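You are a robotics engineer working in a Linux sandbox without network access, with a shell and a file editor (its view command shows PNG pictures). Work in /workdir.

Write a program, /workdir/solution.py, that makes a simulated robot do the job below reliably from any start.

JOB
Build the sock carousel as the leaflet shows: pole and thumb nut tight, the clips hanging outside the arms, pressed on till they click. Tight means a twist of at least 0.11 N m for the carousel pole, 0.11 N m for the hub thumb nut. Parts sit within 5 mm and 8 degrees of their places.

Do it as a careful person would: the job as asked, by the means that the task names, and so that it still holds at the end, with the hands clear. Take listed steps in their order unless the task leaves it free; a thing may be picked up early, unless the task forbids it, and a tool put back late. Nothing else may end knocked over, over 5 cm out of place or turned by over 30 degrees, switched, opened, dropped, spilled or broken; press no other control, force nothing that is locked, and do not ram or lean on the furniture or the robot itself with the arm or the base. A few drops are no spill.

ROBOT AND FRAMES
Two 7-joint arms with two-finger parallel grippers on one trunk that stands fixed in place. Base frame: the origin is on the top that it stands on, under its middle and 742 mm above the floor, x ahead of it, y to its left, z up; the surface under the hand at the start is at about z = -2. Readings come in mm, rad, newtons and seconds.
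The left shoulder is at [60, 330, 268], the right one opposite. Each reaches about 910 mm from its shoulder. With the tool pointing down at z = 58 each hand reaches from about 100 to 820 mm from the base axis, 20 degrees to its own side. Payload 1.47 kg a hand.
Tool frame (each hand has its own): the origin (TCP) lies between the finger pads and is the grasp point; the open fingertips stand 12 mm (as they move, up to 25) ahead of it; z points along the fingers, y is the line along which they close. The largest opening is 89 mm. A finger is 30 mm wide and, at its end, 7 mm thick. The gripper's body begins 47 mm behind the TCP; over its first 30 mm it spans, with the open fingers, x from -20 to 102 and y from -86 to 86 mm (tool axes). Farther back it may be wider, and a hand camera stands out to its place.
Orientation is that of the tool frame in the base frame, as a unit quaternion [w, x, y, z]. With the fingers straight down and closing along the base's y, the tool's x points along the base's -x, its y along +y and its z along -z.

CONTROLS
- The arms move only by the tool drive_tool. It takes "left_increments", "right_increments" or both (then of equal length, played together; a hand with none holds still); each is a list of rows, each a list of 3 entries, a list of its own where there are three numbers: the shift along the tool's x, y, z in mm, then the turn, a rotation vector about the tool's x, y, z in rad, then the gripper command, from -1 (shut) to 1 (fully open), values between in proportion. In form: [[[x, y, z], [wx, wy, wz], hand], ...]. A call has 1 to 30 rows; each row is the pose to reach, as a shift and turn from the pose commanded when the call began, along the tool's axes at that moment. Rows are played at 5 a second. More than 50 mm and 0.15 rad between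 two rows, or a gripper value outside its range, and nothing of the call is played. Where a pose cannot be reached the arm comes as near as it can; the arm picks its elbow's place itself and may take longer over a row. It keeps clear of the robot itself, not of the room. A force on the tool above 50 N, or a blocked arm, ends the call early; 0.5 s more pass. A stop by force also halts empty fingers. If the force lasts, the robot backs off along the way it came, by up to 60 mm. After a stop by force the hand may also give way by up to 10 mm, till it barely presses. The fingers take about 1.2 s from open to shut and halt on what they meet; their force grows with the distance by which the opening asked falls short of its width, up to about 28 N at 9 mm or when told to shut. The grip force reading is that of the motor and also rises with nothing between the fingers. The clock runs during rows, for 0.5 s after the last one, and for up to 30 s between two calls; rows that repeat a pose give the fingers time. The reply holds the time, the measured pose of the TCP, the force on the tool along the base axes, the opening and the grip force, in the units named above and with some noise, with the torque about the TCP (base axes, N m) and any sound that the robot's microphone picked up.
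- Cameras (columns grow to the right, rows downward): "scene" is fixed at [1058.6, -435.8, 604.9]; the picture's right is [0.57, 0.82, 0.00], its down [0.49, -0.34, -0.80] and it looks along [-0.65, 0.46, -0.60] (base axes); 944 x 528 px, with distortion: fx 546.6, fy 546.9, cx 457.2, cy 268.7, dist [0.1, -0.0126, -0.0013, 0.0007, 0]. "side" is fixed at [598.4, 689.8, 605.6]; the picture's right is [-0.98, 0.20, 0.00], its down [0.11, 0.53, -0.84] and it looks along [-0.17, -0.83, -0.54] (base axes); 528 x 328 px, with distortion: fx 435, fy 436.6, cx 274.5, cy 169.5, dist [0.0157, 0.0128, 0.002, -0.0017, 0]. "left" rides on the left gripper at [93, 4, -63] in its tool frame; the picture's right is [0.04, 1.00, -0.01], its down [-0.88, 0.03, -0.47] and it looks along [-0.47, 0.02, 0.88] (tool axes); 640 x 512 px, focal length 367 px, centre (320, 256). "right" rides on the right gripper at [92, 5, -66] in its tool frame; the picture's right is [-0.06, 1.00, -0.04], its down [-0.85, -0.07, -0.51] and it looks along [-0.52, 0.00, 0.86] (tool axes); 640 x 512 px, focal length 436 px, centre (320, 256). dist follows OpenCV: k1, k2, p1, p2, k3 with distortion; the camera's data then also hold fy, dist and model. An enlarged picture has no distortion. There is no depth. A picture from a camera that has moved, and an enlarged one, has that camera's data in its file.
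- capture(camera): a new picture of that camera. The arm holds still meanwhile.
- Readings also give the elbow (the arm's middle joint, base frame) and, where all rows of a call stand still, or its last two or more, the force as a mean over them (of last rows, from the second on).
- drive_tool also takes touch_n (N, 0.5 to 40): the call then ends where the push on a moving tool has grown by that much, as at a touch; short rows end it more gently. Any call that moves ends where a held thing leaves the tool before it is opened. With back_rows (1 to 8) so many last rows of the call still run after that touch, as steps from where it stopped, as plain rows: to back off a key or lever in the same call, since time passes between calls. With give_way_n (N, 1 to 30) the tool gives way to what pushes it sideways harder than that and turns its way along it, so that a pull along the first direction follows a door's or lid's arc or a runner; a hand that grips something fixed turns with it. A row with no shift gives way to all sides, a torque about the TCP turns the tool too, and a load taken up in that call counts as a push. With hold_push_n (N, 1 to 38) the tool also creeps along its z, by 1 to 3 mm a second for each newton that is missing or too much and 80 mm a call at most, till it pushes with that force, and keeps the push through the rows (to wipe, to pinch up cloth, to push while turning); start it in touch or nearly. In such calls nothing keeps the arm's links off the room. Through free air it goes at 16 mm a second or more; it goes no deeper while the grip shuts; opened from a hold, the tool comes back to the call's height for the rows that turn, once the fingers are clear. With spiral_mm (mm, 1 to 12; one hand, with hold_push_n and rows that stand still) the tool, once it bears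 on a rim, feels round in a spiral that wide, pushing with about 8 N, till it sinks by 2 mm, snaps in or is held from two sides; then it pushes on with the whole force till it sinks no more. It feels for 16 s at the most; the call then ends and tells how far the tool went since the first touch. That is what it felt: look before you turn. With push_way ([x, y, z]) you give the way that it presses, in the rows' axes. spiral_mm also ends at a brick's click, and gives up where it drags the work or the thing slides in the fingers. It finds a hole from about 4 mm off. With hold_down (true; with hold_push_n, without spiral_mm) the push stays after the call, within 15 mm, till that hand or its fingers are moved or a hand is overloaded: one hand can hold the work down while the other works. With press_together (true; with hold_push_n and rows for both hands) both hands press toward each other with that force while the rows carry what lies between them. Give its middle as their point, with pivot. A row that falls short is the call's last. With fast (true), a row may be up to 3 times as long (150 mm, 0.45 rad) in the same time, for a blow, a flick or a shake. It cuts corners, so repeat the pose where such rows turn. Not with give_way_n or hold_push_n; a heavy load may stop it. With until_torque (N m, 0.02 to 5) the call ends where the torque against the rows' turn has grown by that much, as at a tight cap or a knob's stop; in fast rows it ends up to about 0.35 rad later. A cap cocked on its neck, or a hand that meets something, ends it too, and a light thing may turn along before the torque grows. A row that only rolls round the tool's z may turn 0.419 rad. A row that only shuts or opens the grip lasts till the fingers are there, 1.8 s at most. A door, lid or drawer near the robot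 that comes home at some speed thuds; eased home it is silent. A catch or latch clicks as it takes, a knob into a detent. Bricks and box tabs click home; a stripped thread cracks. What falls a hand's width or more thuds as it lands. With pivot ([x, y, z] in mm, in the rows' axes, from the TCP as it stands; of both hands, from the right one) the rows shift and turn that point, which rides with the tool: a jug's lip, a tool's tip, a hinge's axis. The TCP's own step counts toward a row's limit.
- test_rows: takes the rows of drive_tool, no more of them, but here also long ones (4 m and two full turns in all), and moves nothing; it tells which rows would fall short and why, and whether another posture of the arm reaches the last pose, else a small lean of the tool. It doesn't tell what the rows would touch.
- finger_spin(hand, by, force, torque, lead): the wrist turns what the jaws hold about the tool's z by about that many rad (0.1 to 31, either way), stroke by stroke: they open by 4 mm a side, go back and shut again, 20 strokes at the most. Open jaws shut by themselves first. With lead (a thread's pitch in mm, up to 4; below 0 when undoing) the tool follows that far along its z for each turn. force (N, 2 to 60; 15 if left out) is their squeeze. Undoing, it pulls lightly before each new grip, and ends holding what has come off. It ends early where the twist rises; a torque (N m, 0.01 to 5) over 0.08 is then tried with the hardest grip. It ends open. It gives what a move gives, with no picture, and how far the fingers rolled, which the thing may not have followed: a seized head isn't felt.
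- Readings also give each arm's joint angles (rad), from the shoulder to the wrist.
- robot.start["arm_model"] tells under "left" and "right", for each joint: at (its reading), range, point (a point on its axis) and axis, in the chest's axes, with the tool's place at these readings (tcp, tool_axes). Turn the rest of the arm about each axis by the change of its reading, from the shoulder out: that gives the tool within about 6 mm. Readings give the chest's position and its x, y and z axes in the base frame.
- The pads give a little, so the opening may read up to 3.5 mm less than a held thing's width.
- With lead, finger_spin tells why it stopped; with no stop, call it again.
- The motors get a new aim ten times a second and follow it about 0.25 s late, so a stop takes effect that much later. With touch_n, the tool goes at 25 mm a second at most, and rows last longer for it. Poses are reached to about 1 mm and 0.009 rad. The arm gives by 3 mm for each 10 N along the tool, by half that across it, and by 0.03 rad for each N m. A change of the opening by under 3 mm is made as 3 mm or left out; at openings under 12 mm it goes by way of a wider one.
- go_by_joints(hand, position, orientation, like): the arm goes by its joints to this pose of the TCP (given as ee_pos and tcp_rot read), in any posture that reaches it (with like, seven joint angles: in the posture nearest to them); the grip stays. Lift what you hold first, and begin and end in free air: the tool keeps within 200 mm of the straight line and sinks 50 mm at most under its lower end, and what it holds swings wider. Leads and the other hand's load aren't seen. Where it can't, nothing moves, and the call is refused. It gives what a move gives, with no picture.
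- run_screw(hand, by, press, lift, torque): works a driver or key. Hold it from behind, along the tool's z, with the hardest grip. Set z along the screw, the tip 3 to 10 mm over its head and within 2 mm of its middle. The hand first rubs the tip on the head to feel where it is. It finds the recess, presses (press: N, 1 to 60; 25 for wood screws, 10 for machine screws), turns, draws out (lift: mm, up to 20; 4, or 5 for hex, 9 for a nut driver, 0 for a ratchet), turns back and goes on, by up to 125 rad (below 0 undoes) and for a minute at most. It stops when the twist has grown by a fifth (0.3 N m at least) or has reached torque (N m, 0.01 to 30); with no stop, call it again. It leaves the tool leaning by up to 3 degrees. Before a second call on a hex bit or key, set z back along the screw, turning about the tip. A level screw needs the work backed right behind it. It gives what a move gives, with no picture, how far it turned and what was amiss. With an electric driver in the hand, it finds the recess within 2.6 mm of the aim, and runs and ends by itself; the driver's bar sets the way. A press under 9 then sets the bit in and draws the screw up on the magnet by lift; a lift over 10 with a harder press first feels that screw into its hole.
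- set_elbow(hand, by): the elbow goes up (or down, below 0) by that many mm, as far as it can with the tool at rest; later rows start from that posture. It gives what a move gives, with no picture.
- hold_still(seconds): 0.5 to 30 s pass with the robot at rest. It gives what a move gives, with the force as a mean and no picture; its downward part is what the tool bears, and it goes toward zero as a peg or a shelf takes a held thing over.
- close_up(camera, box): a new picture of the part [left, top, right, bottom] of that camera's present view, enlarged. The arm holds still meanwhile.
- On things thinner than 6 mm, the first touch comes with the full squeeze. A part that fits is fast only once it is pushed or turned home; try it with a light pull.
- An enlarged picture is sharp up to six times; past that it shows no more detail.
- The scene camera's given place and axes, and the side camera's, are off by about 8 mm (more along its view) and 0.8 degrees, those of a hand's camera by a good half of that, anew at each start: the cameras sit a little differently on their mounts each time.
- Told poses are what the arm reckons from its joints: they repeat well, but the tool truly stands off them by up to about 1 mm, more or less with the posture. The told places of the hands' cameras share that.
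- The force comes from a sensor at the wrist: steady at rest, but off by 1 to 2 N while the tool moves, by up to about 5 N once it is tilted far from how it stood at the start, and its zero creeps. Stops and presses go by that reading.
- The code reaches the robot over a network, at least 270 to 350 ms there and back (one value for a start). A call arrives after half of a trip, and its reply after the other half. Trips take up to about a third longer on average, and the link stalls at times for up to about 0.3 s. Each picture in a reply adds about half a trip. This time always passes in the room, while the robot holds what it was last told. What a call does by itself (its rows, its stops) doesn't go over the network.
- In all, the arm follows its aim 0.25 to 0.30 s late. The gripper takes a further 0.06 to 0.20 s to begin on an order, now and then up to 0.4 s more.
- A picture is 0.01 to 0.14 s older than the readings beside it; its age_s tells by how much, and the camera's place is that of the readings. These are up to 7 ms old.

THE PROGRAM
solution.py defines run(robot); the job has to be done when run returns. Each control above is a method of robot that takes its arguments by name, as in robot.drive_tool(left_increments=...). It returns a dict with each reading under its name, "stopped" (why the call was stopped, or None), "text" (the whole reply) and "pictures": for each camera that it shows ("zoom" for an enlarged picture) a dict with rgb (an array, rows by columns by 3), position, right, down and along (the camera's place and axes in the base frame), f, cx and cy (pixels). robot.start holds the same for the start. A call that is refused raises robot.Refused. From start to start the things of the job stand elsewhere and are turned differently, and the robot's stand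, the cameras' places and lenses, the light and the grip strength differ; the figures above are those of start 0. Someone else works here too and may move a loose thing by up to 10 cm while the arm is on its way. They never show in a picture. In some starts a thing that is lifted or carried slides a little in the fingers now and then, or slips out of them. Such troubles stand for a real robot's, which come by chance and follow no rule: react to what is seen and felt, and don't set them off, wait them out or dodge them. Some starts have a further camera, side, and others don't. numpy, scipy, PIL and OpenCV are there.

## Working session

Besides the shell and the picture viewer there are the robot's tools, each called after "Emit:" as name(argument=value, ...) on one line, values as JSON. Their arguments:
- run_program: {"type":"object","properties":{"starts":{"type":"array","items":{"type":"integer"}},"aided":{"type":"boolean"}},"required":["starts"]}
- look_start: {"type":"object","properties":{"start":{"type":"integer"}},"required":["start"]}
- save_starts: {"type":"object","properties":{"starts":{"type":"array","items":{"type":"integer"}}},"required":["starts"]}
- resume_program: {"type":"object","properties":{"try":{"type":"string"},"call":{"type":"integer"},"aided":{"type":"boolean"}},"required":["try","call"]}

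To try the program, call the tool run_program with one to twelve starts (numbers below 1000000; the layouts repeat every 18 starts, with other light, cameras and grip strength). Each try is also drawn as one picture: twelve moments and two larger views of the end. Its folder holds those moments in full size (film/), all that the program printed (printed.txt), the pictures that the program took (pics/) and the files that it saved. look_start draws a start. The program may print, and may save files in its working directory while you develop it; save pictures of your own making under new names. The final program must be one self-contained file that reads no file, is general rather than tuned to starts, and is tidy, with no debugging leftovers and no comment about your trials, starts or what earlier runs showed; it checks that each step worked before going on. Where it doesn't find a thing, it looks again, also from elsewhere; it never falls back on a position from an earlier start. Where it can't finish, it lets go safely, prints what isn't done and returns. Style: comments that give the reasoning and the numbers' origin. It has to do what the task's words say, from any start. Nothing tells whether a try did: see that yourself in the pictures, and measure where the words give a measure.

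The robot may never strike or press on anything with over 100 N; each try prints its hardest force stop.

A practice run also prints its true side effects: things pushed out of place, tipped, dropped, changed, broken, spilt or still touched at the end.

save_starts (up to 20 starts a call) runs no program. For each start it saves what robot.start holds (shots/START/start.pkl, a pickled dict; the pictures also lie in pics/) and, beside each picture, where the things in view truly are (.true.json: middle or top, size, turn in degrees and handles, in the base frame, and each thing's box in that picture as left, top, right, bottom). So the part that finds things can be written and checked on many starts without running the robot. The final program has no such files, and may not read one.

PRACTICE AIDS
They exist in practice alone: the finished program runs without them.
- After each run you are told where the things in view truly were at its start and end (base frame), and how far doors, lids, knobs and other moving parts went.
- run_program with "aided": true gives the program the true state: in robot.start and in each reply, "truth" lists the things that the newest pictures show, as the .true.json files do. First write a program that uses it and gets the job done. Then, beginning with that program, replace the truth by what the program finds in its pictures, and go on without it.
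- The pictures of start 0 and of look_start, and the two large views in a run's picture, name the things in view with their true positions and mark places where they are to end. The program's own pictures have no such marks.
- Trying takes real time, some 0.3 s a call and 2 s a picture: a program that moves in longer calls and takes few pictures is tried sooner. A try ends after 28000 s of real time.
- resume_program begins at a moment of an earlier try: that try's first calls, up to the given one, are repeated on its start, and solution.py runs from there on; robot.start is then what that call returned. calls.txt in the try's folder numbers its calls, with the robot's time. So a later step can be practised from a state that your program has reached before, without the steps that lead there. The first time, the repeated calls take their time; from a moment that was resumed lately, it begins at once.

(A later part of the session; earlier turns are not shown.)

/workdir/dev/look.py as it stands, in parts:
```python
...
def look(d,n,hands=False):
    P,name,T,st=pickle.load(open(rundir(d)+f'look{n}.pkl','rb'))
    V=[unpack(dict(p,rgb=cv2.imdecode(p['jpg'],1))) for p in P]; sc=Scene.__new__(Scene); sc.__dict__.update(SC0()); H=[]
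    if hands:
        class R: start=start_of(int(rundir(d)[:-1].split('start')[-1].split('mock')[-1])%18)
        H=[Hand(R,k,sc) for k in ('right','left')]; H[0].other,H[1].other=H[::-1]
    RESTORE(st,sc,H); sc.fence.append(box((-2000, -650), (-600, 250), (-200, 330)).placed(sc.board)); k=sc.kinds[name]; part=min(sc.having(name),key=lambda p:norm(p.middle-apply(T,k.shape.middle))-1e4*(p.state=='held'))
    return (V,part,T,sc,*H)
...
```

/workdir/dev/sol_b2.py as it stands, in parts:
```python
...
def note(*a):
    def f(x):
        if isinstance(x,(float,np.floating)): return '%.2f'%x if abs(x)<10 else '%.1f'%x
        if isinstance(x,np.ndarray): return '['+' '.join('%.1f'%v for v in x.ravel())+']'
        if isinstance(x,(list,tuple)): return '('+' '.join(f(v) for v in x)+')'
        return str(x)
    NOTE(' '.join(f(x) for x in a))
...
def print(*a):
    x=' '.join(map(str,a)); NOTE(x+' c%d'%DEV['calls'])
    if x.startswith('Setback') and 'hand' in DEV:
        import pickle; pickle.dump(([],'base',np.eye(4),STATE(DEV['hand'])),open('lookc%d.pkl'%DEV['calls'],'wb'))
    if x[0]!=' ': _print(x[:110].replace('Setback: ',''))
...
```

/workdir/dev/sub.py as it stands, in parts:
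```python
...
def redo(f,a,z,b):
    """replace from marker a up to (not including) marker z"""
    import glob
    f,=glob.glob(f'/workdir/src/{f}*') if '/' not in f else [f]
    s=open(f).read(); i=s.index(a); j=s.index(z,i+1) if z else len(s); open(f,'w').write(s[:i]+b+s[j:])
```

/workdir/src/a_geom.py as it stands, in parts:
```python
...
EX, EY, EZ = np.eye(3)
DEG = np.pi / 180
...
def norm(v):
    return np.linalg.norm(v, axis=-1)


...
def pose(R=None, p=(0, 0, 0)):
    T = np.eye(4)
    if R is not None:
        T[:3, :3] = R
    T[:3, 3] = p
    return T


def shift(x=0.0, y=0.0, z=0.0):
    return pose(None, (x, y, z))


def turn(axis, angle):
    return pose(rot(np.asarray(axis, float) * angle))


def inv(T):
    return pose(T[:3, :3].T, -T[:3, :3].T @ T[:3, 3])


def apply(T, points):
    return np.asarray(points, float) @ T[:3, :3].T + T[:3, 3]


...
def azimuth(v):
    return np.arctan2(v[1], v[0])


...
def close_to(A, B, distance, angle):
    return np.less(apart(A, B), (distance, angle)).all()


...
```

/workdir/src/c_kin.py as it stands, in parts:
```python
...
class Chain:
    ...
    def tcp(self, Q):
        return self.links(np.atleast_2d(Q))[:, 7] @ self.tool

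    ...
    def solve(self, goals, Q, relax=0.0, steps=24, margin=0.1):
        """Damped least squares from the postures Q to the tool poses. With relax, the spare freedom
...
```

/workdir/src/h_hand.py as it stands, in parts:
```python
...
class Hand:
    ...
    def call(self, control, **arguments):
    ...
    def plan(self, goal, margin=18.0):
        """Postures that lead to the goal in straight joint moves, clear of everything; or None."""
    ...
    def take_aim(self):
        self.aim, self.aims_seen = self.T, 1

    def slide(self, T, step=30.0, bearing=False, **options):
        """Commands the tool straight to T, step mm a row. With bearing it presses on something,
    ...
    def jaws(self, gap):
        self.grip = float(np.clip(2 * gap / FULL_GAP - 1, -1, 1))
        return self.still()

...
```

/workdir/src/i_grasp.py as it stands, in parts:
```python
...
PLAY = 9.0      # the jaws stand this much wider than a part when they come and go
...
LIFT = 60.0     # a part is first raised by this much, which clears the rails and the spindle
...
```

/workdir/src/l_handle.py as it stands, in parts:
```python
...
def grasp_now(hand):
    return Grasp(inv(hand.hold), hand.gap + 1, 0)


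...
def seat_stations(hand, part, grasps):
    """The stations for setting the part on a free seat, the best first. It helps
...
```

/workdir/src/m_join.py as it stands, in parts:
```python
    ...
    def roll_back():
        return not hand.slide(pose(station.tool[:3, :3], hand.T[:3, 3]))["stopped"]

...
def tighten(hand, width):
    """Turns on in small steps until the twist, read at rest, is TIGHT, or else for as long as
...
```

```bash
cd /workdir && for d in runs/031_start*; do echo == $d; grep -h -E "  spin" $d/log.txt | sed 's/the twist at the wrist rose to the torque asked for/STOP/' | cut -c1-120; done | head -80
```

```text
== runs/031_start100
  spin None [0.4 -0.7 -3.6] dq -0.52 0.02 0.49 -0.00 0.14 -0.00 q7 -1.64 1.69
  spin STOP [-0.4 -1.4 -1.4] dq -0.23 0.01 0.22 0.00 0.06 -0.01 q7 -1.65 -0.41
  spin None [0.1 -0.5 -2.9] dq -0.58 0.01 0.52 0.01 0.16 -0.01 q7 -1.76 1.53
  spin None [0.8 -1.1 -3.5] dq -0.60 0.02 0.53 -0.00 0.17 -0.00 q7 -1.76 1.52
  spin STOP [0.1 -0.6 -2.4] dq -0.44 0.02 0.40 0.00 0.12 -0.01 q7 -1.77 0.73
  spin STOP [-0.2 -0.1 0.6] dq -0.01 -0.00 0.01 0.00 0.00 -0.00 q7 -1.76 -1.76
== runs/031_start103
  spin None [0.5 0.0 -3.8] dq -0.09 0.01 0.09 -0.00 0.02 0.00 q7 -1.66 1.76
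  spin STOP [0.4 -0.2 -5.4] dq -0.10 0.01 0.10 -0.00 0.01 -0.00 q7 -1.66 -0.92
  spin None [0.4 0.4 -3.5] dq -0.24 0.00 0.23 0.00 0.03 -0.01 q7 -1.81 1.60
  spin None [0.8 0.2 -7.0] dq -0.29 0.00 0.28 0.02 0.03 -0.02 q7 -1.81 1.90
  spin STOP [0.4 0.5 -9.5] dq -0.29 0.01 0.28 0.02 0.03 -0.03 q7 -1.81 1.03
  spin STOP [0.6 0.2 -0.1] dq -0.00 0.00 0.00 0.00 0.00 -0.00 q7 -1.82 -1.80
== runs/031_start104
  spin None [0.2 0.2 -2.9] dq -0.09 0.01 0.09 -0.00 0.01 0.00 q7 -1.39 2.05
  spin STOP [0.0 0.1 -4.8] dq -0.02 0.02 0.02 -0.01 0.00 0.01 q7 -1.39 -0.07
  spin None [-0.0 0.4 -3.1] dq -0.30 0.00 0.28 0.01 0.05 -0.01 q7 -1.73 1.67
  spin None [0.3 0.7 -6.1] dq -0.36 -0.00 0.34 0.02 0.05 -0.03 q7 -1.73 1.97
  spin STOP [-0.1 -0.1 -9.1] dq -0.31 -0.00 0.29 0.04 0.05 -0.04 q7 -1.73 0.98
  spin STOP [0.1 -0.1 0.2] dq -0.00 0.00 0.00 -0.00 0.00 0.00 q7 -1.72 -1.71
== runs/031_start87
  spin None [0.3 1.2 -3.6] dq -0.02 0.01 0.02 -0.01 -0.01 0.01 q7 -1.61 1.84
  spin STOP [0.4 1.0 -6.2] dq -0.09 0.02 0.10 -0.01 -0.02 0.01 q7 -1.61 0.84
  spin None [0.0 0.7 -1.7] dq -0.08 0.01 0.08 -0.01 -0.01 0.01 q7 -1.39 2.05
  spin None [0.3 0.6 -5.2] dq -0.10 0.01 0.10 0.00 -0.01 -0.00 q7 -1.39 2.34
  spin STOP [0.4 0.5 -5.6] dq -0.14 0.01 0.14 0.00 -0.01 -0.01 q7 -1.39 1.17
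  spin STOP [0.2 -0.1 0.1] dq -0.01 -0.00 0.00 0.00 0.00 -0.00 q7 -1.39 -1.39
== runs/031_start88
  spin None [0.4 0.3 -3.2] dq 0.02 0.01 -0.02 -0.01 -0.01 0.01 q7 -1.80 1.64
  spin STOP [0.3 0.1 -4.6] dq -0.03 0.01 0.04 -0.00 -0.02 0.00 q7 -1.80 -0.89
  spin None [0.6 0.4 -3.1] dq -0.10 0.01 0.10 -0.01 0.00 0.01 q7 -1.56 1.87
  spin None [0.4 0.2 -6.8] dq -0.11 0.01 0.11 0.00 0.00 -0.00 q7 -1.56 2.16
  spin STOP [0.5 0.5 -8.8] dq -0.11 0.01 0.11 0.00 0.00 -0.01 q7 -1.56 0.38
  spin STOP [0.3 0.3 0.1] dq -0.00 0.00 0.00 0.00 0.00 0.00 q7 -1.56 -1.56
== runs/031_start89
  spin None [-0.6 -0.1 -3.0] dq -0.14 -0.00 0.14 0.01 -0.01 -0.01 q7 -1.54 1.90
  spin STOP [-0.5 0.6 -4.2] dq -0.14 0.00 0.15 0.01 -0.01 -0.01 q7 -1.54 1.59
  spin None [-0.5 -0.3 -3.7] dq -0.23 0.00 0.22 0.01 0.02 -0.00 q7 -1.35 2.07
  spin None [-0.7 -0.5 -7.6] dq -0.26 -0.01 0.25 0.03 0.02 -0.03 q7 -1.35 2.36
  spin STOP [-0.4 -0.5 -8.6] dq -0.21 -0.00 0.20 0.03 0.02 -0.03 q7 -1.35 0.47
  spin STOP [-0.6 0.0 0.4] dq 0.00 -0.00 -0.00 0.00 0.00 -0.00 q7 -1.36 -1.36
== runs/031_start91
  spin None [-0.3 0.7 -3.8] dq -0.20 0.01 0.20 0.00 0.01 -0.00 q7 -1.83 1.60
  spin STOP [-0.5 0.4 -6.6] dq -0.12 0.01 0.13 0.02 -0.00 -0.02 q7 -1.83 -0.34
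  spin None [0.1 0.9 -3.6] dq -0.04 -0.01 0.03 0.02 0.02 -0.02 q7 -1.59 1.83
  spin None [-0.2 0.6 -5.6] dq -0.00 -0.02 -0.00 0.04 0.02 -0.05 q7 -1.59 2.13
  spin STOP [0.5 0.6 -7.4] dq 0.20 -0.01 -0.19 0.04 -0.01 -0.05 q7 -1.59 -0.47
  spin STOP [-0.1 0.6 0.5] dq 0.00 0.00 -0.01 -0.00 0.00 0.00 q7 -1.59 -1.58
== runs/031_start92
  spin None [0.3 -0.3 -2.6] dq 0.08 0.01 -0.07 -0.01 -0.00 0.01 q7 -1.62 1.81
  spin STOP [0.0 0.1 -4.4] dq 0.07 0.01 -0.06 -0.00 -0.00 0.00 q7 -1.62 0.99
  spin None [0.3 -0.7 -2.6] dq 0.06 0.01 -0.07 -0.00 0.01 0.00 q7 -1.47 1.96
  spin None [-0.5 -0.7 -6.1] dq 0.09 -0.01 -0.09 0.02 0.01 -0.02 q7 -1.47 2.25
  spin STOP [-0.3 -0.6 -7.0] dq 0.09 -0.01 -0.09 0.04 0.01 -0.04 q7 -1.47 1.24
  spin STOP [-0.1 -0.2 0.3] dq 0.00 -0.00 0.00 0.00 0.00 -0.00 q7 -1.48 -1.48
== runs/031_start93
  spin None [-0.2 -0.2 -4.1] dq -0.10 -0.01 0.10 0.02 0.01 -0.03 q7 -1.51 1.93
  spin STOP [0.1 -0.3 -6.9] dq -0.12 -0.01 0.11 0.03 0.01 -0.04 q7 -1.51 0.09
  spin None [-0.6 0.1 -2.7] dq 0.02 0.00 -0.02 0.00 -0.00 -0.00 q7 -1.63 1.81
  spin None [0.8 -0.1 -5.7] dq 0.05 0.01 -0.04 0.01 -0.00 -0.01 q7 -1.63 2.10
  spin STOP [0.4 -0.4 -6.5] dq 0.09 0.00 -0.09 0.01 -0.01 -0.02 q7 -1.63 -0.14
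== runs/031_start95
  spin None [-0.2 0.3 -2.9] dq -0.10 -0.00 0.11 0.02 -0.01 -0.02 q7 -1.58 1.86
  spin STOP [-0.5 0.6 -3.9] dq -0.09 -0.00 0.09 0.02 -0.01 -0.02 q7 -1.58 0.41
  spin None [0.2 0.1 -4.3] dq 0.03 0.01 -0.03 -0.00 -0.01 0.00 q7 -1.83 1.61
  spin None [0.2 0.0 -7.2] dq 0.07 0.02 -0.07 -0.00 0.00 0.00 q7 -1.83 1.90
  spin STOP [0.6 -0.4 -7.9] dq 0.10 0.01 -0.11 0.00 0.00 -0.01 q7 -1.83 0.65
  spin STOP [-0.1 0.2 -0.2] dq 0.00 -0.01 0.00 0.01 -0.01 -0.01 q7 -1.81 -1.81
== runs/031_start98
  spin None [0.1 0.1 -1.9] dq 0.01 -0.00 -0.01 0.01 -0.01 -0.02 q7 -1.51 1.94
  spin STOP [0.2 -0.2 -4.2] dq 0.26 0.00 -0.25 0.02 -0.04 -0.02 q7 -1.51 -0.90
  spin None [1.1 -0.1 -3.1] dq -0.33 0.02 0.31 -0.01 0.05 0.01 q7 -1.79 1.60
  spin None [1.4 0.0 -6.4] dq -0.36 0.03 0.34 -0.01 0.06 0.01 q7 -1.79 1.89
  spin STOP [1.4 0.2 -7.1] dq -0.33 0.04 0.31 -0.02 0.05 0.01 q7 -1.79 1.42
  spin STOP [-0.0 0.2 -5.9] dq -1.94 -0.86 1.38 -0.07 0.96 0.45 q7 -1.79 -0.58
  spin STOP [1.2 -1.0 -0.1] dq -0.01 0.00 0.01 -0.01 0.00 0.00 q7 -1.79 -1.74
  spin STOP [0.7 0.2 0.1] dq -0.00 0.00 0.00 -0.00 0.00 0.00 q7 -1.78 -1.78
== runs/031_start99
  spin None [-0.8 -0.6 -3.9] dq 0.11 -0.01 -0.12 0.02 0.01 -0.02 q7 -1.44 1.99
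```

```bash
cd /workdir && grep -n -E "c10(5[0-9]|6[0-2]) " runs/036_start122/log.txt | cut -c1-260; sed -n 1052,1062p runs/036_start122/calls.txt | cut -c1-330; grep -m3 -n -i -E "board" runs/036_start122/log.txt | cut -c1-250; cat dev/stats.py | head -50
```

```text
709:  held 0.55 [0.0 0.2 0.0] 0.01 #103 c1057 E[ 0.1 -1.3  0.7] 6/6 yaw41
1052 2050.4 s close_up
1053 2052.4 s drive_tool
1054 2054.5 s drive_tool
1055 2056.1 s drive_tool
1056 2058.2 s drive_tool
1057 2058.5 s close_up
1058 2060.7 s go_by_joints
1059 2062.4 s go_by_joints
1060 2064.2 s go_by_joints
1061 2064.5 s close_up
1062 2068.3 s go_by_joints
5:board 0.62 0.92 0.97
import re,glob,sys,collections as C
run=sys.argv[1]; tries=C.defaultdict(list); found=C.defaultdict(list); seat=C.defaultdict(list)
for f in sorted(glob.glob(f'runs/{run}_*/log.txt')):
    n=0
    for l in open(f):
        w=l.split()
        if l.startswith('put '): n=0
        if l.startswith('  try'): n+=1
        if l.startswith('  on '): tries[w[1]].append(n)
        if l.startswith('found'): found[w[1]].append(float(w[2]))
        if l.startswith('  seat') and w[2]=='fast': seat[w[1]].append((float(w[3]),float(w[5]),float(w[7]),float(w[9])))
for k in tries:
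    s=list(zip(*seat[k])) or [[0]]*4
    print(k,'tries',dict(sorted(C.Counter(tries[k]).items())),'found',sorted(found[k])[:6],'seat sure>=%.2f H %.1f..%.1f aside %.1f ang %.1f'%(min(s[0]),min(s[1]),max(s[1]),max(s[2]),max(s[3])))
```

```bash
cd /workdir && for d in runs/0[23][0-9]_start*; do if [ -f $d/log.txt ]; then n=$(grep -c "slipped out" $d/log.txt); if [ $n -gt 0 ]; then echo "$d: $(grep -h 'slipped out' $d/log.txt | cut -c1-80 | tr '\n' ';') built=$(grep -c 'is built' $d/log.txt)"; fi; fi; done; cat src/j_survey.py | sed -n 1,290p | grep -n "^def \|fence\|furniture"
```

```text
runs/027_start55: Setback: the clip slipped out of the fingers. c766; built=0
runs/027_start70: Setback: the clip slipped out of the fingers. c1106;Setback: the clip slipped out of the fingers. c1142; built=0
runs/028_start76: Setback: the arm slipped out of the fingers. c299;Setback: the clip slipped out of the fingers. c1021; built=1
runs/028_start77: Setback: the clip slipped out of the fingers. c1150; built=1
runs/028_start81: Setback: the clip slipped out of the fingers. c931; built=0
runs/028_start86: Setback: the arm slipped out of the fingers. c310; built=1
runs/031_start100: Setback: the clip slipped out of the fingers. c1124; built=1
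runs/031_start91: Setback: the clip slipped out of the fingers. c906; built=1
runs/031_start98: Setback: the cover slipped out of the fingers. c697; built=1
runs/036_start111: Setback: the arm slipped out of the fingers. c496; built=1
runs/036_start113: Setback: the arm slipped out of the fingers. c451;Setback: the arm slipped out of the fingers. c684; built=1
runs/036_start122: Setback: the clip slipped out of the fingers. c1059; built=0
5:def nearest_views(views, point, count=4):
11:def mean_likeness(views, colour, points):
16:def overview(hand):
35:    scene.furniture = [box((-430, 430), (-150, 220), (0, 75)).placed(scene.board)]
39:def find_leaflet(views, beside, within):
47:def unburied(shape, T, solids):
52:def right_way_up(kind, views, T, within, others):
57:def recognise(kind, views, table, around, radius, most, within, others=()):
77:def colour_guesses(shape, views, point):
97:def recognise_leaning(scene, kind, views, level, around, radius):
110:def seen_alone(kind, view, point):
116:def orange_discs(scene, views):
125:def calibrate(hand, views, point):
176:def find_base(scene, views):
186:def refine_camera(hand, views, things):
202:def measure_fixtures(hand, views):
217:    scene.furniture = placed(board.solids, scene.board) + placed([leaflet_solid(), box(423, (0, 150), (0, 3))], scene.leaflet)
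218:    scene.furniture += [box(130, 130, (-30, 0)).placed(shift(*arm.chain.shoulder[:2])) for arm in (hand, hand.other)]
220:    scene.fence.append(box((-2000, -650), (-600, 250), (-200, 330)).placed(scene.board))
224:def vacant(scene, kind, T, without=()):
229:def find_parts(scene, views, around, radius, level, doubt=0.0):
248:def tour(hand, stops=((-300, -40), (-300, 130), (330, 30), (150, 40), (-60, 40)), distance=350, elevation=68):
254:def place_watcher(watcher, hand):
272:def survey(hand):
```

```bash
cd /workdir && for d in 027_start55 027_start70 028_start76 028_start77 028_start81 031_start100 031_start91 036_start122; do echo "== $d"; grep -B3 -A12 "clip slipped out" runs/$d/log.txt | grep -E "^put|slipped|found|Setback|Not fin|^seize" | cut -c1-200 | head -8; done; sed -n 1,60p dev/note.py
```

```text
== 027_start55
seize clip right cost 1.59 grasp [7.6 -6.6 30.7] [0.0 0.3 -1.0] [-0.0 1.0 0.3] w 28.7 tool z [0.3 0.0 -1.0]
Setback: the clip slipped out of the fingers. c766
found clip 0.72 [794.7 -318.6 31.6] 1.00
seize clip right cost 1.61 grasp [7.6 -6.6 30.7] [0.0 0.3 -1.0] [-0.0 1.0 0.3] w 28.7 tool z [0.3 0.0 -1.0]
put clip 0.25 tool z [0.2 -0.0 -1.0] q [-0.1 -0.3 -0.0 2.4 0.0 0.8 -0.1]
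== 027_start70
Setback: the clip slipped out of the fingers. c1106
seize clip right cost 1.16 grasp [7.5 -0.0 28.5] [0.0 0.0 -1.0] [-0.0 1.0 0.0] w 28.1 tool z [0.0 0.1 -1.0]
put clip 0.27 tool z [-0.0 -0.0 -1.0] q [0.0 -0.3 0.0 2.3 -0.0 1.2 0.8]
Setback: the clip slipped out of the fingers. c1142
seize clip right cost 1.43 grasp [12.8 0.0 28.4] [-0.4 0.0 -0.9] [0.9 0.0 -0.4] w 13.1 tool z [-0.0 0.4 -0.9]
put clip 0.21 tool z [0.1 -0.4 -0.9] q [0.6 0.1 -0.0 1.9 -0.4 1.3 -1.1]
== 028_start76
put clip 0.30 tool z [0.0 -0.3 -1.0] q [0.5 0.1 -0.0 1.8 -0.2 1.3 -1.0]
Setback: the clip slipped out of the fingers. c1021
found clip 0.68 [401.6 -158.9 9.2] 0.33
seize clip right cost 2.46 grasp [15.9 0.0 26.9] [-0.9 0.0 -0.5] [-0.5 0.0 0.9] w 13.0 tool z [0.0 -0.1 -1.0]
== 028_start77
put clip 0.91 tool z [0.5 0.1 -0.9] q [0.7 -0.5 -0.5 2.6 -0.5 0.5 -2.8]
Setback: the clip slipped out of the fingers. c1150
found clip 0.65 [499.3 -151.5 3.8] 0.03
seize clip left cost 3.71 grasp [14.7 -24.6 -26.2] [0.0 1.0 0.3] [-0.0 -0.3 1.0] w 11.9 tool z [0.1 -0.3 -1.0]
== 028_start81
put clip 0.41 tool z [0.0 -0.3 -1.0] q [0.3 -0.2 -0.0 2.2 -0.3 1.2 1.9]
Setback: the clip slipped out of the fingers. c931
seize clip right cost 1.21 grasp [7.6 -0.0 28.5] [0.0 0.0 -1.0] [-0.0 1.0 0.0] w 28.4 tool z [0.0 0.0 -1.0]
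== 031_start100
Setback: the clip slipped out of the fingers. c1124
== 031_start91
put clip 0.22 tool z [-0.2 0.1 -1.0] q [0.2 0.3 0.0 1.6 0.1 1.5 -2.6]
Setback: the clip slipped out of the fingers. c906
found clip 0.77 [698.2 -265.6 10.5] -0.01
seize clip right cost 2.19 grasp [7.6 22.3 18.2] [-0.0 -1.0 -0.0] [-0.0 0.0 -1.0] w 28.6 tool z [0.0 0.0 -1.0]
== 036_start122
put clip 0.25 tool z [0.1 -0.4 -0.9] q [0.5 -0.0 -0.0 2.0 -0.4 1.3 -1.1]
Setback: the clip slipped out of the fingers. c1059
found clip 0.52 [246.2 -789.7 12.3] -0.37
seize clip right cost 1.84 grasp [12.9 0.0 28.6] [-0.4 0.0 -0.9] [0.9 0.0 -0.4] w 13.6 tool z [0.0 0.3 -1.0]
def note(*a):
    def f(x):
        if isinstance(x,(float,np.floating)): return '%.2f'%x if abs(x)<10 else '%.1f'%x
        if isinstance(x,np.ndarray): return '['+' '.join('%.1f'%v for v in x.ravel())+']'
        if isinstance(x,(list,tuple)): return '('+' '.join(f(v) for v in x)+')'
        return str(x)
    NOTE(' '.join(f(x) for x in a))
NOTE=print

DEV=dict(n=0,dir=None)
def LOOK(views,kind,T):
    import pickle
    if DEV['dir'] is None: return ''
    DEV['n']+=1
    P=[dict(jpg=cv2.imencode('.jpg',v.rgb,[cv2.IMWRITE_JPEG_QUALITY,97,cv2.IMWRITE_JPEG_SAMPLING_FACTOR,cv2.IMWRITE_JPEG_SAMPLING_FACTOR_444])[1],position=v.told[:3,3],along=v.told[:3,2],right=v.told[:3,0],f=v.f,cx=v.centre[0],cy=v.centre[1],white=v.white,T=v.T,blockers=[(s.T,s.half,s.round) for s in v.blockers]) for v in views]
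    pickle.dump((P,kind.name,T,STATE(DEV['hand'])),open(DEV['dir']+'look%d.pkl'%DEV['n'],'wb'))
    return '#%d'%DEV['n']
def STATE(h):
    sc=h.scene; ix=lambda p: None if p is None or p not in sc.parts else sc.parts.index(p)
    return dict(sc={k:getattr(sc,k) for k in ('scale','table','board','leaflet')},furniture=[(s.T,s.half,s.round) for s in sc.furniture],main=h.name,
        parts=[(p.kind.name,p.T,p.state,ix(p.parent),p.seat,p.taken_from) for p in sc.parts],
        hands={x.name:dict({k:getattr(x,k) for k in ('T','q','gap','grip','fix','white','hold','calibrated','mount','aim')},load=ix(x.load)) for x in (h,h.other)})
def RESTORE(st,sc,hands=()):
    sc.__dict__.update(st['sc']); sc.kinds=make_kinds(sc.scale); sc.furniture=[Solid(*x) for x in st['furniture']]
    sc.parts=[Part(sc.kinds[p[0]],p[1],p[2]) for p in st['parts']]
    for p,x in zip(sc.parts,st['parts']): p.parent,p.seat,p.taken_from=None if x[3] is None else sc.parts[x[3]],x[4],x[5]
    for h in hands:
        h.__dict__.update(st['hands'][h.name]); h.load=None if h.load is None else sc.parts[h.load]
    return sc
def CLOCK(): return ''
```

```bash
cd /workdir && cat dev/look.py | head -60; sed -n 700,716p runs/036_start122/log.txt | cut -c1-250; cat exp/real.py | head -90
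```

```text
from lib import *
def rundir(d): return f'/tmp/mock{d[1:]}/' if d[0]=='m' else sorted(glob.glob(f'/workdir/runs/*{d}' if '_' in d else f'/workdir/runs/*_start{d}'))[-1]+'/'
def SC0():
    import lib; m=lib.make_kinds; lib.make_kinds=lambda s:None; d=Scene().__dict__; lib.make_kinds=m; return d
def look(d,n,hands=False):
    P,name,T,st=pickle.load(open(rundir(d)+f'look{n}.pkl','rb'))
    V=[unpack(dict(p,rgb=cv2.imdecode(p['jpg'],1))) for p in P]; sc=Scene.__new__(Scene); sc.__dict__.update(SC0()); H=[]
    if hands:
        class R: start=start_of(int(rundir(d)[:-1].split('start')[-1].split('mock')[-1])%18)
        H=[Hand(R,k,sc) for k in ('right','left')]; H[0].other,H[1].other=H[::-1]
    RESTORE(st,sc,H); sc.fence.append(box((-2000, -650), (-600, 250), (-200, 330)).placed(sc.board)); k=sc.kinds[name]; part=min(sc.having(name),key=lambda p:norm(p.middle-apply(T,k.shape.middle))-1e4*(p.state=='held'))
    return (V,part,T,sc,*H)
if __name__=='__main__':
    ims=[]; a=[x for x in sys.argv[1:] if x[0]!='-']
    for x in a:
        d,n=x.split(':'); V,p,T,sc=look(d,n)
        ims+=[label(v.rgb.copy() if '-raw' in sys.argv else draw(v,p.kind.shape,T,others=sc.solids([p])),x) for v in V]
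    tile(ims,min(3,len(ims)),w=None if len(ims)<3 else 480)
  swing 0.87 -1.50 [0.1 -0.3 0.2]
  swing 0.88 -1.68 [-0.0 -2.5 -0.4]
  seat clip fast 0.73 H 0.67 aside 0.19 angle 1.66 #101 c1042 E[ 0.3 -1.2  0.6] 0/0 yaw41
== done clip t 2028 real 4193
inspect clip 3 0.71 moved 0.33 0.01 [662.3 -391.9 27.9] up 0.99 #102 c1049 E[ 0.3 -1.9 -0.1] 6/6 yaw41
seize clip right cost 1.82 grasp [12.9 0.0 28.6] [-0.4 0.0 -0.9] [0.9 0.0 -0.4] w 13.6 tool z [0.0 0.3 -1.0]
  still there 0.81 114 [-0.2 -0.1 0.1]
  shut [0.0 -0.4 -0.3] gap 13.6 [0.6 -1.3 0.0]
  hold clip 1 0 0.55 33 [0.0 0.2 0.0] 0.01 slid 0.65 26 [0.9 0.1 -0.2] 0.68
  held 0.55 [0.0 0.2 0.0] 0.01 #103 c1057 E[ 0.1 -1.3  0.7] 6/6 yaw41
put clip 0.25 tool z [0.1 -0.4 -0.9] q [0.5 -0.0 -0.0 2.0 -0.4 1.3 -1.1]
Setback: the clip slipped out of the fingers. c1059
  HEARD thud, thud c1060
  refit [-0.1 -0.1 0.2] [-0.0 0.1 0.0] (0.75 0.74 0.73)
  swing 0.91 0.26 [0.0 -0.0 -0.2]
  swing 0.82 0.62 [-0.0 0.1 -0.1]
  swing 0.89 0.14 [-0.0 -0.1 -0.2]
import time
_build=build; _survey=survey; _add=add_part
DEV['dir']=''
def NOTE(x):
    with open('log.txt','a') as f: f.write(x+'\n')
_print=print
def print(*a):
    x=' '.join(map(str,a)); NOTE(x+' c%d'%DEV['calls'])
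    if x.startswith('Setback') and 'hand' in DEV:
        import pickle; pickle.dump(([],'base',np.eye(4),STATE(DEV['hand'])),open('lookc%d.pkl'%DEV['calls'],'wb'))
    if x[0]!=' ': _print(x[:110].replace('Setback: ',''))
def survey(hand):
    DEV['hand']=hand; DEV['t0']=time.time(); DEV['hand']=_survey(hand); return DEV['hand']
_call=Hand.call
def call(self,control,**k):
    r=_call(self,control,**k); DEV['t']=r['t']
    if r['stopped'] and control!='finger_spin': print('  STOP',control,r['stopped'],self.T[:3,3].round(),self.force)
    if r.get('heard'): print('  HEARD',r['heard'])
    return r
Hand.call=call
def CLOCK(): return 't %d real %d'%(DEV['t'],time.time()-DEV['t0'])
_LOOK=LOOK; _init=Hand.__init__
class Spy:
    def __init__(s,r): s.r=r; DEV['calls']=0
    def __getattr__(s,n):
        f=getattr(s.r,n)
        if n in('start','Refused'): return f
        def g(**k):
            try: r=f(**k)
            except s.r.Refused as e:
                NOTE('  REFUSED %s %s'%(n,str(e)[:150])); raise
            DEV['calls']+=1
            if n in('capture','close_up'): DEV['truth']=r.get('truth')
            return r
        return g
NAMES={'arm hub':'hub','hub cover':'cover','carousel arm':'arm','carousel pole':'pole','hub thumb nut':'nut','sock clip':'clip'}
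def LOOK(views,kind,T):
    m=apply(T,kind.shape.middle); tr=[t for t in DEV.get('truth') or [] if NAMES.get(t['name'])==kind.name]; x=''
    if tr: t=min(tr,key=lambda t:norm(m-t['centre'])); x=' E%s %d/%d'%(np.round(m-t['centre'],1),np.arccos(np.clip(T[2,2],-1,1))/DEG+.5,t['tilt'])
    x+=''.join(' yaw%d'%t['yaw'] for t in DEV.get('truth') or [] if t['name']=='arm hub' and kind.name in('arm','clip','nut'))
    return _LOOK(views,kind,T)+' c%d'%DEV['calls']+x
_run0=run
def run(robot): _run0(Spy(robot))
```

```bash
cd /workdir && cat > dev/t_c.py <<'E'
from look import *
np.set_printoptions(precision=1,suppress=True,linewidth=200)
for spec in sys.argv[1:]:
    d,n=spec.split(':')
    V,part,T,sc,R,L=look(d,n,True)
    st=seat_stations(R,part,[grasp_now(R)])[0]
    (q,),_=R.chain.solve(shift(z=32)@st.tool,[st.q])
    print('start q',R.q,'goal',q, 'board', sc.board[:3,3], azimuth(sc.board[:3,0])/DEG)
    path=R.plan(q); a=R.q
    for b in path:
        print(' move',b)
        P=R.chain.tcp(np.linspace(a,b,6))[:,:3,3]
        print(np.c_[P,apply(inv(sc.board),P)]); a=b
E
./py dev/t_c.py 122:103; ls runs/036_start122/film | head -20
```

```text
start q [-0.2  0.6 -0.   1.6  0.3  1.   1.3] goal [ 0.5 -0.1  0.   2.  -0.4  1.4 -1.2] board [ 499.5 -307.4    1. ] -7.039411901773501
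 move [-0.2  0.5 -0.   1.1  0.3  1.6  1.4]
[[ 661.7 -392.9  131.9  171.4  -65.   130.9]
 [ 669.5 -396.2  171.   179.5  -67.3  170. ]
 [ 673.1 -399.6  210.7  183.5  -70.2  209.7]
 [ 672.5 -403.   250.7  183.3  -73.7  249.7]
 [ 667.7 -406.2  290.4  179.   -77.5  289.4]
 [ 658.9 -409.2  329.5  170.6  -81.6  328.5]]
 move [ 0.5 -0.   0.   1.7 -0.4  1.6 -1.2]
[[ 658.9 -409.2  329.5  170.6  -81.6  328.5]
 [ 630.  -343.1  337.5  133.8  -19.5  336.5]
 [ 594.2 -287.6  346.3   91.5   31.2  345.2]
 [ 554.6 -243.   356.1   46.8   70.6  355. ]
 [ 514.  -208.6  367.     2.3   99.8  366. ]
 [ 474.7 -183.2  379.1  -39.8  120.2  378.1]]
 move [ 0.5 -0.1  0.   2.  -0.4  1.4 -1.2]
[[ 474.7 -183.2  379.1  -39.8  120.2  378.1]
 [ 477.4 -184.8  359.8  -37.   119.   358.8]
 [ 479.  -186.7  340.3  -35.2  117.2  339.3]
 [ 479.4 -188.9  320.7  -34.5  115.1  319.7]
 [ 478.8 -191.4  301.   -34.8  112.5  300. ]
 [ 477.  -194.2  281.3  -36.2  109.6  280.3]]
00_0s.png
01_59s.png
02_183s.png
03_298s.png
04_540s.png
05_824s.png
06_1253s.png
07_1594s.png
08_1966s.png
09_2417s.png
10_3304s.png
11_3852s.png
```

```bash
cd /workdir && awk '/== done arm/{n++} n>=3 && n<6' runs/036_start113/log.txt | grep -v -E "^    \.|refit|turn|watcher|swing" | cut -c1-190 | head -150
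```

```text
== done arm t 773 real 1643
inspect arm 3 0.86 moved 0.17 0.03 [275.4 -373.5 26.1] up 1.00 #42 c441 E[-0.6 -0.5  0.1] 0/0 yaw-112
seize arm right cost 1.66 grasp [36.6 0.0 26.9] [0.4 0.0 -0.9] [-0.9 0.0 -0.4] w 11.2 tool z [-0.4 -0.0 -0.9]
  still there 0.86 98 [0.2 0.3 0.4]
  shut [0.2 -0.0 -0.3] gap 11.2 [-0.2 0.3 0.1]
  hold arm 1 0 0.33 50 [0.1 0.2 0.0] 0.07 SLID 0.71 20 [3.2 0.2 1.4] 0.90
  held 0.71 [3.2 0.2 1.4] 0.90 #43 c449 E[2.4 0.1 0.5] 1/0 yaw-112
put arm 0.21 tool z [0.2 -0.3 -0.9] q [0.0 -0.1 0.0 2.2 -0.4 0.8 -2.0]
Setback: the arm slipped out of the fingers. c451
found arm 0.76 [391.5 -402.2 13.9] -0.00
inspect arm 3 0.79 moved 0.36 0.01 [391.6 -402.2 13.8] up -0.00 #46 c478 E[-0.4 -0.2 -0.2] 90/90 yaw-112
seize arm right cost 2.21 grasp [35.7 -23.9 4.7] [0.0 1.0 -0.0] [1.0 -0.0 0.0] w 9.31 tool z [-0.0 -0.0 -1.0]
  still there 0.81 83 [-0.2 -0.3 0.2]
  shut [0.4 0.7 -0.2] gap 9.30 [-0.2 0.5 0.5]
  hold arm 1 0 0.56 25 [0.2 0.1 0.3] 0.01 slid 0.64 20 [0.3 0.1 0.2] 0.49
  held 0.56 [0.2 0.1 0.3] 0.01 #47 c488 E[-0.4  0.3  0.3] 90/90 yaw-112
put arm 0.45 tool z [-0.2 1.0 -0.0] q [-0.5 0.8 0.0 1.4 1.1 2.1 -0.8]
  hold arm 3 1 0.65 57 [-0.4 -0.1 -0.1] 0.66 slid 0.65 56 [-0.4 -0.1 -0.1] 0.69
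  held 0.66 [-0.5 -0.0 -0.1] 0.77 #48 c495 E[ 0.1 -0.4 -0.4] 0/0 yaw-112
  hold arm 3 1 0.65 57 [0.2 -0.1 -0.0] 0.14 slid 0.65 57 [0.2 -0.2 -0.1] 0.08
  held 0.66 [0.1 -0.1 0.0] 0.11 #49 c499 E[-0.9 -0.7 -0.2] 0/0 yaw-112
  try (0 0) H 8.02 of 14.9 [0.6 0.2 9.7] at [0.4 0.3]
  set arm H 5.62 [0.8 -0.3 12.5] 
  pressed arm H -0.80 [-1.0 0.4 39.1] 
  seat arm fast 0.88 H -0.26 aside 0.70 angle 1.25 #50 c539 E[-0.2 -0.4 -0.1] 2/2 yaw-111
== done arm t 986 real 2022
inspect arm 3 0.79 moved 1.47 0.02 [147.5 -259.0 9.8] up -1.00 #53 c547 E[-0.5  0.  -0.2] 175/175 yaw-111
seize arm left cost 3.60 grasp [94.6 0.0 -14.4] [-0.7 0.0 0.7] [0.7 0.0 0.7] w 11.2 tool z [-0.2 -0.6 -0.8]
  shut [0.3 -0.2 0.3] gap 11.2 [-1.7 -1.2 -0.2]
  REFUSED go_by_joints it found no way there; nothing moved
inspect arm 3 0.18 moved 3.12 0.04 [400.8 18.2 378.5] up -0.40 #54 c568 E[-0.2 14.2  4.5] 114/136 yaw-111
Setback: the arm is not where it was. c568
inspect arm 3 0.19 moved 5.71 1.77 [402.7 13.2 376.9] up 0.04 #57 c585 E[1.7 9.2 3.9] 88/136 yaw-111
Setback: the arm is not where it was. c585
set down arm left [162.2 -210.6 34.5]
  REFUSED go_by_joints it found no way there; nothing moved
  REFUSED go_by_joints it found no way there; nothing moved
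  STOP drive_tool stopped in row 10 (left hand): the force on the tool changed by as much as was asked; the commanded pose now lies on the row's line, as far along as the tool got [ 164. -21
inspect arm 3 0.82 moved 36.0 0.03 [164.9 -302.8 3.4] up 0.02 #60 c614 E[-0.1  0.2  0.4] 89/90 yaw-111
Setback: there is no way to take the arm. c614
inspect arm 3 0.76 moved 0.18 0.02 [164.8 -302.9 3.4] up 0.00 #63 c628 E[-0.2  0.1  0.4] 90/90 yaw-111
Setback: there is no way to take the arm. c628
inspect arm 3 0.68 moved 31.9 1.58 [129.5 -246.2 3.8] up 0.00 #66 c642 E[-0.5 -0.2  0.8] 90/90 yaw-111
seize arm left cost 3.12 grasp [64.4 25.4 4.7] [-0.0 -1.0 0.0] [1.0 -0.0 0.0] w 9.31 tool z [-0.2 0.0 -1.0]
  shut [-0.3 0.6 0.4] gap 0.00 [-0.4 -0.1 5.1]
Setback: the fingers did not get the arm. c652
inspect arm 3 0.80 moved 0.31 0.01 [164.8 -302.7 3.8] up 0.00 #69 c669 E[-0.2  0.3  0.8] 90/90 yaw-111
seize arm left cost 4.69 grasp [0.0 20.5 -24.4] [-0.0 -0.5 0.9] [0.0 0.9 0.5] w 7.45 tool z [-0.6 -0.0 -0.8]
  shut [0.0 0.1 -0.2] gap 7.80 [-0.7 -0.9 0.2]
set down arm left [244.1 -80.5 26.6]
  REFUSED go_by_joints it found no way there; nothing moved
  REFUSED go_by_joints it found no way there; nothing moved
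Setback: the arm slipped out of the fingers. c684
found arm 0.74 [281.3 -90.8 3.9] -0.01
inspect arm 3 0.81 moved 0.58 0.01 [281.7 -90.6 3.6] up -0.01 #72 c801 E[-0.3  0.4  0.6] 90/90 yaw-111
seize arm right cost 2.77 grasp [56.6 24.6 4.7] [-0.3 -1.0 0.0] [1.0 -0.3 0.0] w 9.31 tool z [-0.3 0.0 -1.0]
  still there 0.84 92 [0.5 0.1 0.0]
  shut [0.0 -0.2 -0.3] gap 9.30 [-0.7 0.2 0.1]
  hold arm 1 0 0.54 23 [-0.1 -0.1 -0.1] 0.01 slid 0.57 22 [3.9 0.1 -2.4] 1.38
  held 0.54 [-0.1 -0.1 -0.1] 0.01 #73 c809 E[0.8 0.  0.7] 90/90 yaw-111
put arm 0.26 tool z [0.1 1.0 -0.0] q [-0.7 0.4 -0.0 2.1 1.0 1.9 2.1]
  hold arm 3 1 0.74 53 [-0.0 0.1 0.6] 0.28 slid 0.74 53 [-0.0 0.1 0.6] 0.30
  held 0.74 [-0.1 0.0 0.6] 0.27 #74 c815 E[-0.5 -0.3 -1. ] 0/1 yaw-111
  hold arm 3 1 0.73 46 [0.2 0.2 -0.3] 0.15 slid 0.73 47 [0.3 0.3 -0.3] 0.17
  held 0.71 [0.1 0.4 -0.3] 0.33 #75 c819 E[ 0.3 -0.3 -1.2] 0/1 yaw-111
  try (0 0) H 5.56 of 14.9 [-0.7 -0.3 10.3] at [0.7 0.5]
  set arm H 5.56 [-0.7 -0.3 10.3] 
  pressed arm H -0.60 [-1.8 0.2 38.3] 
  seat arm fast 0.91 H -0.07 aside 1.22 angle 1.34 #76 c859 E[-0.4 -0.6 -0.1] 1/0 yaw-110
== done arm t 1675 real 3246
inspect arm 3 0.76 moved 0.69 0.03 [129.0 -246.2 3.6] up -0.00 #79 c868 E[-1.  -0.2  0.6] 90/90 yaw-110
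seize arm left cost 3.48 grasp [64.4 25.4 4.7] [-0.0 -1.0 0.0] [-1.0 0.0 0.0] w 9.31 tool z [-0.4 0.1 -0.9]
  shut [-0.0 -0.2 -1.0] gap 0.00 [2.0 0.2 3.6]
Setback: the fingers did not get the arm. c878
inspect arm 3 0.74 moved 1.94 0.05 [126.1 -244.2 3.6] up -0.01 #82 c896 E[-0.9 -0.2  0.6] 90/90 yaw-110
seize arm right cost 3.60 grasp [63.5 23.3 4.7] [-0.5 -0.9 0.0] [0.9 -0.5 0.0] w 9.31 tool z [-0.1 -0.5 -0.9]
  still there 0.81 91 [0.4 0.2 -0.4]
  shut [0.2 0.3 0.3] gap 9.30 [-1.0 0.3 -0.4]
  hold arm 1 0 0.12 44 [-0.0 0.1 -0.0] 0.01 SLID 0.66 18 [5.9 -0.0 2.9] 9.89
  held 0.66 [5.9 -0.0 2.9] 9.89 #83 c904 E[-0.9 -1.2 15.7] 90/88 yaw-110
  hold arm 1 0 0.58 24 [-0.0 0.4 -0.0] 0.05 slid 0.60 17 [5.2 0.2 8.2] 6.59
  held 0.58 [-0.0 0.4 -0.0] 0.05 #84 c906 E[ 3.  -7.6 13.6] 70/69 yaw-110
  meeting 0.41 0.00
seize arm left cost 4.24 grasp [-21.8 0.0 -2.1] [0.7 0.0 -0.7] [-0.7 0.0 -0.7] w 7.45 tool z [0.3 -0.8 -0.5]
  shut [0.3 -0.6 0.5] gap 0.00 [-2.0 -1.5 -1.4]
Setback: the fingers did not get the arm. c913
  hold arm 1 0 0.41 34 [-0.1 -0.2 -0.1] 0.03 slid 0.53 27 [1.3 -0.2 -1.5] 0.14
  held 0.41 [-0.1 -0.2 -0.1] 0.03 #87 c923 E[-3.5 -5.5 14.5] 98/97 yaw-110
  hold arm 1 0 0.63 21 [0.0 0.3 0.1] 0.02 slid 0.63 21 [0.4 0.1 -0.2] 0.11
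  held 0.63 [0.0 0.3 0.1] 0.02 #88 c925 E[ 2.2 -7.8 13.1] 70/70 yaw-110
  meeting 0.65 0.00
seize arm left cost 4.24 grasp [-21.8 0.0 -2.1] [0.7 0.0 -0.7] [-0.7 0.0 -0.7] w 7.45 tool z [0.3 -0.8 -0.5]
  shut [-0.2 -0.6 0.7] gap 0.00 [-2.1 -1.7 -1.5]
Setback: the fingers did not get the arm. c932
  hold arm 1 0 0.49 30 [-0.2 -0.2 -0.2] 0.03 slid 0.54 26 [4.0 -0.1 -3.7] 0.09
  held 0.49 [-0.2 -0.2 -0.2] 0.03 #91 c942 E[-6.6 -3.8 14.2] 81/81 yaw-110
  hold arm 1 0 0.30 41 [-0.1 0.0 -0.1] 0.01 slid 0.47 20 [6.4 0.0 7.7] 6.44
  held 0.30 [-0.1 0.0 -0.1] 0.01 #92 c944 E[ 5.4 -8.1 12.8] 63/63 yaw-110
  meeting 0.29 0.00
seize arm left cost 4.53 grasp [-21.3 0.0 -13.7] [1.0 0.0 -0.3] [-0.3 0.0 -1.0] w 7.45 tool z [-0.0 -0.9 -0.4]
  shut [0.1 -0.1 -0.0] gap 0.00 [-2.4 -1.8 -1.0]
Setback: the fingers did not get the arm. c951
set down arm right [291.4 -98.1 61.8]
  STOP drive_tool stopped in row 9 (right hand): the force on the tool changed by as much as was asked; the commanded pose now lies on the row's line, as far along as the tool got [292. -98.
inspect arm 3 0.79 moved 28.7 0.70 [288.2 -75.1 3.8] up 0.01 #95 c973 E[-0.8 -0.1  0.8] 90/90 yaw-110
seize arm left cost 2.56 grasp [50.0 25.4 4.7] [-0.0 -1.0 0.0] [1.0 -0.0 0.0] w 9.31 tool z [0.0 -0.0 -1.0]
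  shut [0.1 -0.1 0.3] gap 9.30 [-0.1 -0.4 -0.7]
inspect arm 3 0.73 moved 1.46 0.00 [420.3 -0.2 384.1] up 0.33 #96 c989 E[ 0.3 -0.2  0.1] 71/71 yaw-110
  meeting 2.13 0.00
seize arm right cost 3.31 grasp [15.7 0.0 25.7] [0.0 0.0 -1.0] [-1.0 0.0 -0.0] w 11.2 tool z [-0.6 0.7 -0.3]
  still there 0.79 81 [-0.1 -0.2 0.2]
  shut [0.5 -0.1 -0.3] gap 11.2 [-1.5 -0.5 -0.5]
  hold arm 1 0 0.71 12 [0.2 0.1 0.2] 0.04 slid 0.76 10 [0.1 0.1 1.7] 5.09
  held 0.71 [0.2 0.1 0.2] 0.04 #97 c1001 E[-0.6 -0.4  0.3] 71/71 yaw-110
put arm 0.93 tool z [-0.0 -0.0 -1.0] q [-0.1 0.0 -0.0 2.0 -0.0 1.1 -2.3]
  hold arm 3 1 0.78 31 [0.2 -0.2 0.4] 0.35 slid 0.80 28 [0.2 -0.3 0.8] 0.21
  held 0.80 [0.2 -0.3 0.6] 0.31 #98 c1006 E[-0.3 -0.6 -0.8] 0/0 yaw-110
  hold arm 3 1 0.82 22 [0.2 -0.1 0.1] 0.13 slid 0.81 23 [0.3 -0.2 0.5] 0.29
  held 0.80 [0.2 -0.1 0.2] 0.17 #99 c1010 E[-0.3 -0.1 -0.9] 0/0 yaw-110
  try (0 0) H 7.99 of 14.9 [-0.9 0.1 10.2] at [-0.3 -0.3]
  set arm H 6.69 [-1.8 0.3 13.0] 
  pressed arm H -0.48 [-4.5 -0.2 38.6] 
  seat arm fast 0.93 H 0.18 aside 0.37 angle 1.38 #100 c1048 E[-0.  -0.6  0.4] 2/2 yaw-108
```

```bash
cd /workdir && cat > /tmp/ed1.py <<'E'
import sys; sys.path.insert(0,'/workdir/dev')
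from sub import *
redo('m_join','    def roll_back():','    hand.slide(shift(z=LIFT + 30) @ hand.aim, 15)\n    if tight:','''    def roll_back():
        # In two halves, since the shortest way round might lead past the wrist's stop.
        half = hand.aim @ turn(EZ, forward * (posture[6] - hand.q[6]) / 2)
        return not any(hand.slide(T)["stopped"] for T in (half, pose(station.tool[:3, :3], hand.T[:3, 3])))

    # The nut takes seven turns of its 1.25 mm thread, and one call makes two and a half.
    for _ in range(7 if close_to(hand.T, station.tool, 3, 0.1) else 0):
        stopped = hand.call("finger_spin", hand=hand.name, by=16, force=20, torque=0.08, lead=1.25)["stopped"]
        note('  spin', stopped, (hand.T - station.tool)[:3, 3], 'dq', *(hand.q - posture)[:6], 'q7', posture[6], hand.q[6])
        hand.take_aim()
        hand.jaws(width + PLAY)
        # Stroke by stroke the elbow may wander toward the furniture; then the hand leaves and comes anew.
        wandered = np.abs(hand.q - posture)[:4].max() > 0.45
        if wandered or norm((hand.T - station.tool)[:2, 3]) > 4:
            break
        if stopped:
            tight = roll_back() and tighten(hand, width)
            if tight or not roll_back():
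                break
''')
E
cat dev/sub.py; ./py /tmp/ed1.py; sed -n '/^def screw_tight/,/^def tighten/p' src/m_join.py | tail -32
```

```text
def sub(f,a,b,n=1):
    import glob
    f,=glob.glob(f'/workdir/src/{f}*') if '/' not in f else [f]
    s=open(f).read(); assert s.count(a)>=1,(f,a); open(f,'w').write(s.replace(a,b) if n==0 else s.replace(a,b,n))
def redo(f,a,z,b):
    """replace from marker a up to (not including) marker z"""
    import glob
    f,=glob.glob(f'/workdir/src/{f}*') if '/' not in f else [f]
    s=open(f).read(); i=s.index(a); j=s.index(z,i+1) if z else len(s); open(f,'w').write(s[:i]+b+s[j:])
    approach(station, shift(z=LIFT + 30) @ station.tool)
    hand.slide(shift(z=15) @ station.tool, 10, touch_n=5)
    hand.slide(station.tool, 5, touch_n=5)
    posture, tight, wandered = hand.q, False, False

    def roll_back():
        # In two halves, since the shortest way round might lead past the wrist's stop.
        half = hand.aim @ turn(EZ, forward * (posture[6] - hand.q[6]) / 2)
        return not any(hand.slide(T)["stopped"] for T in (half, pose(station.tool[:3, :3], hand.T[:3, 3])))

    # The nut takes seven turns of its 1.25 mm thread, and one call makes two and a half.
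    for _ in range(7 if close_to(hand.T, station.tool, 3, 0.1) else 0):
        stopped = hand.call("finger_spin", hand=hand.name, by=16, force=20, torque=0.08, lead=1.25)["stopped"]
        note('  spin', stopped, (hand.T - station.tool)[:3, 3], 'dq', *(hand.q - posture)[:6], 'q7', posture[6], hand.q[6])
        hand.take_aim()
        hand.jaws(width + PLAY)
        # Stroke by stroke the elbow may wander toward the furniture; then the hand leaves and comes anew.
        wandered = np.abs(hand.q - posture)[:4].max() > 0.45
        if wandered or norm((hand.T - station.tool)[:2, 3]) > 4:
            break
        if stopped:
            tight = roll_back() and tighten(hand, width)
            if tight or not roll_back():
                break
    hand.slide(shift(z=LIFT + 30) @ hand.aim, 15)
    if tight:
        part.state = "fast"
    elif not wandered:
        raise Trouble(f"the {part.kind.name} does not come tight")


def tighten(hand, width):
```

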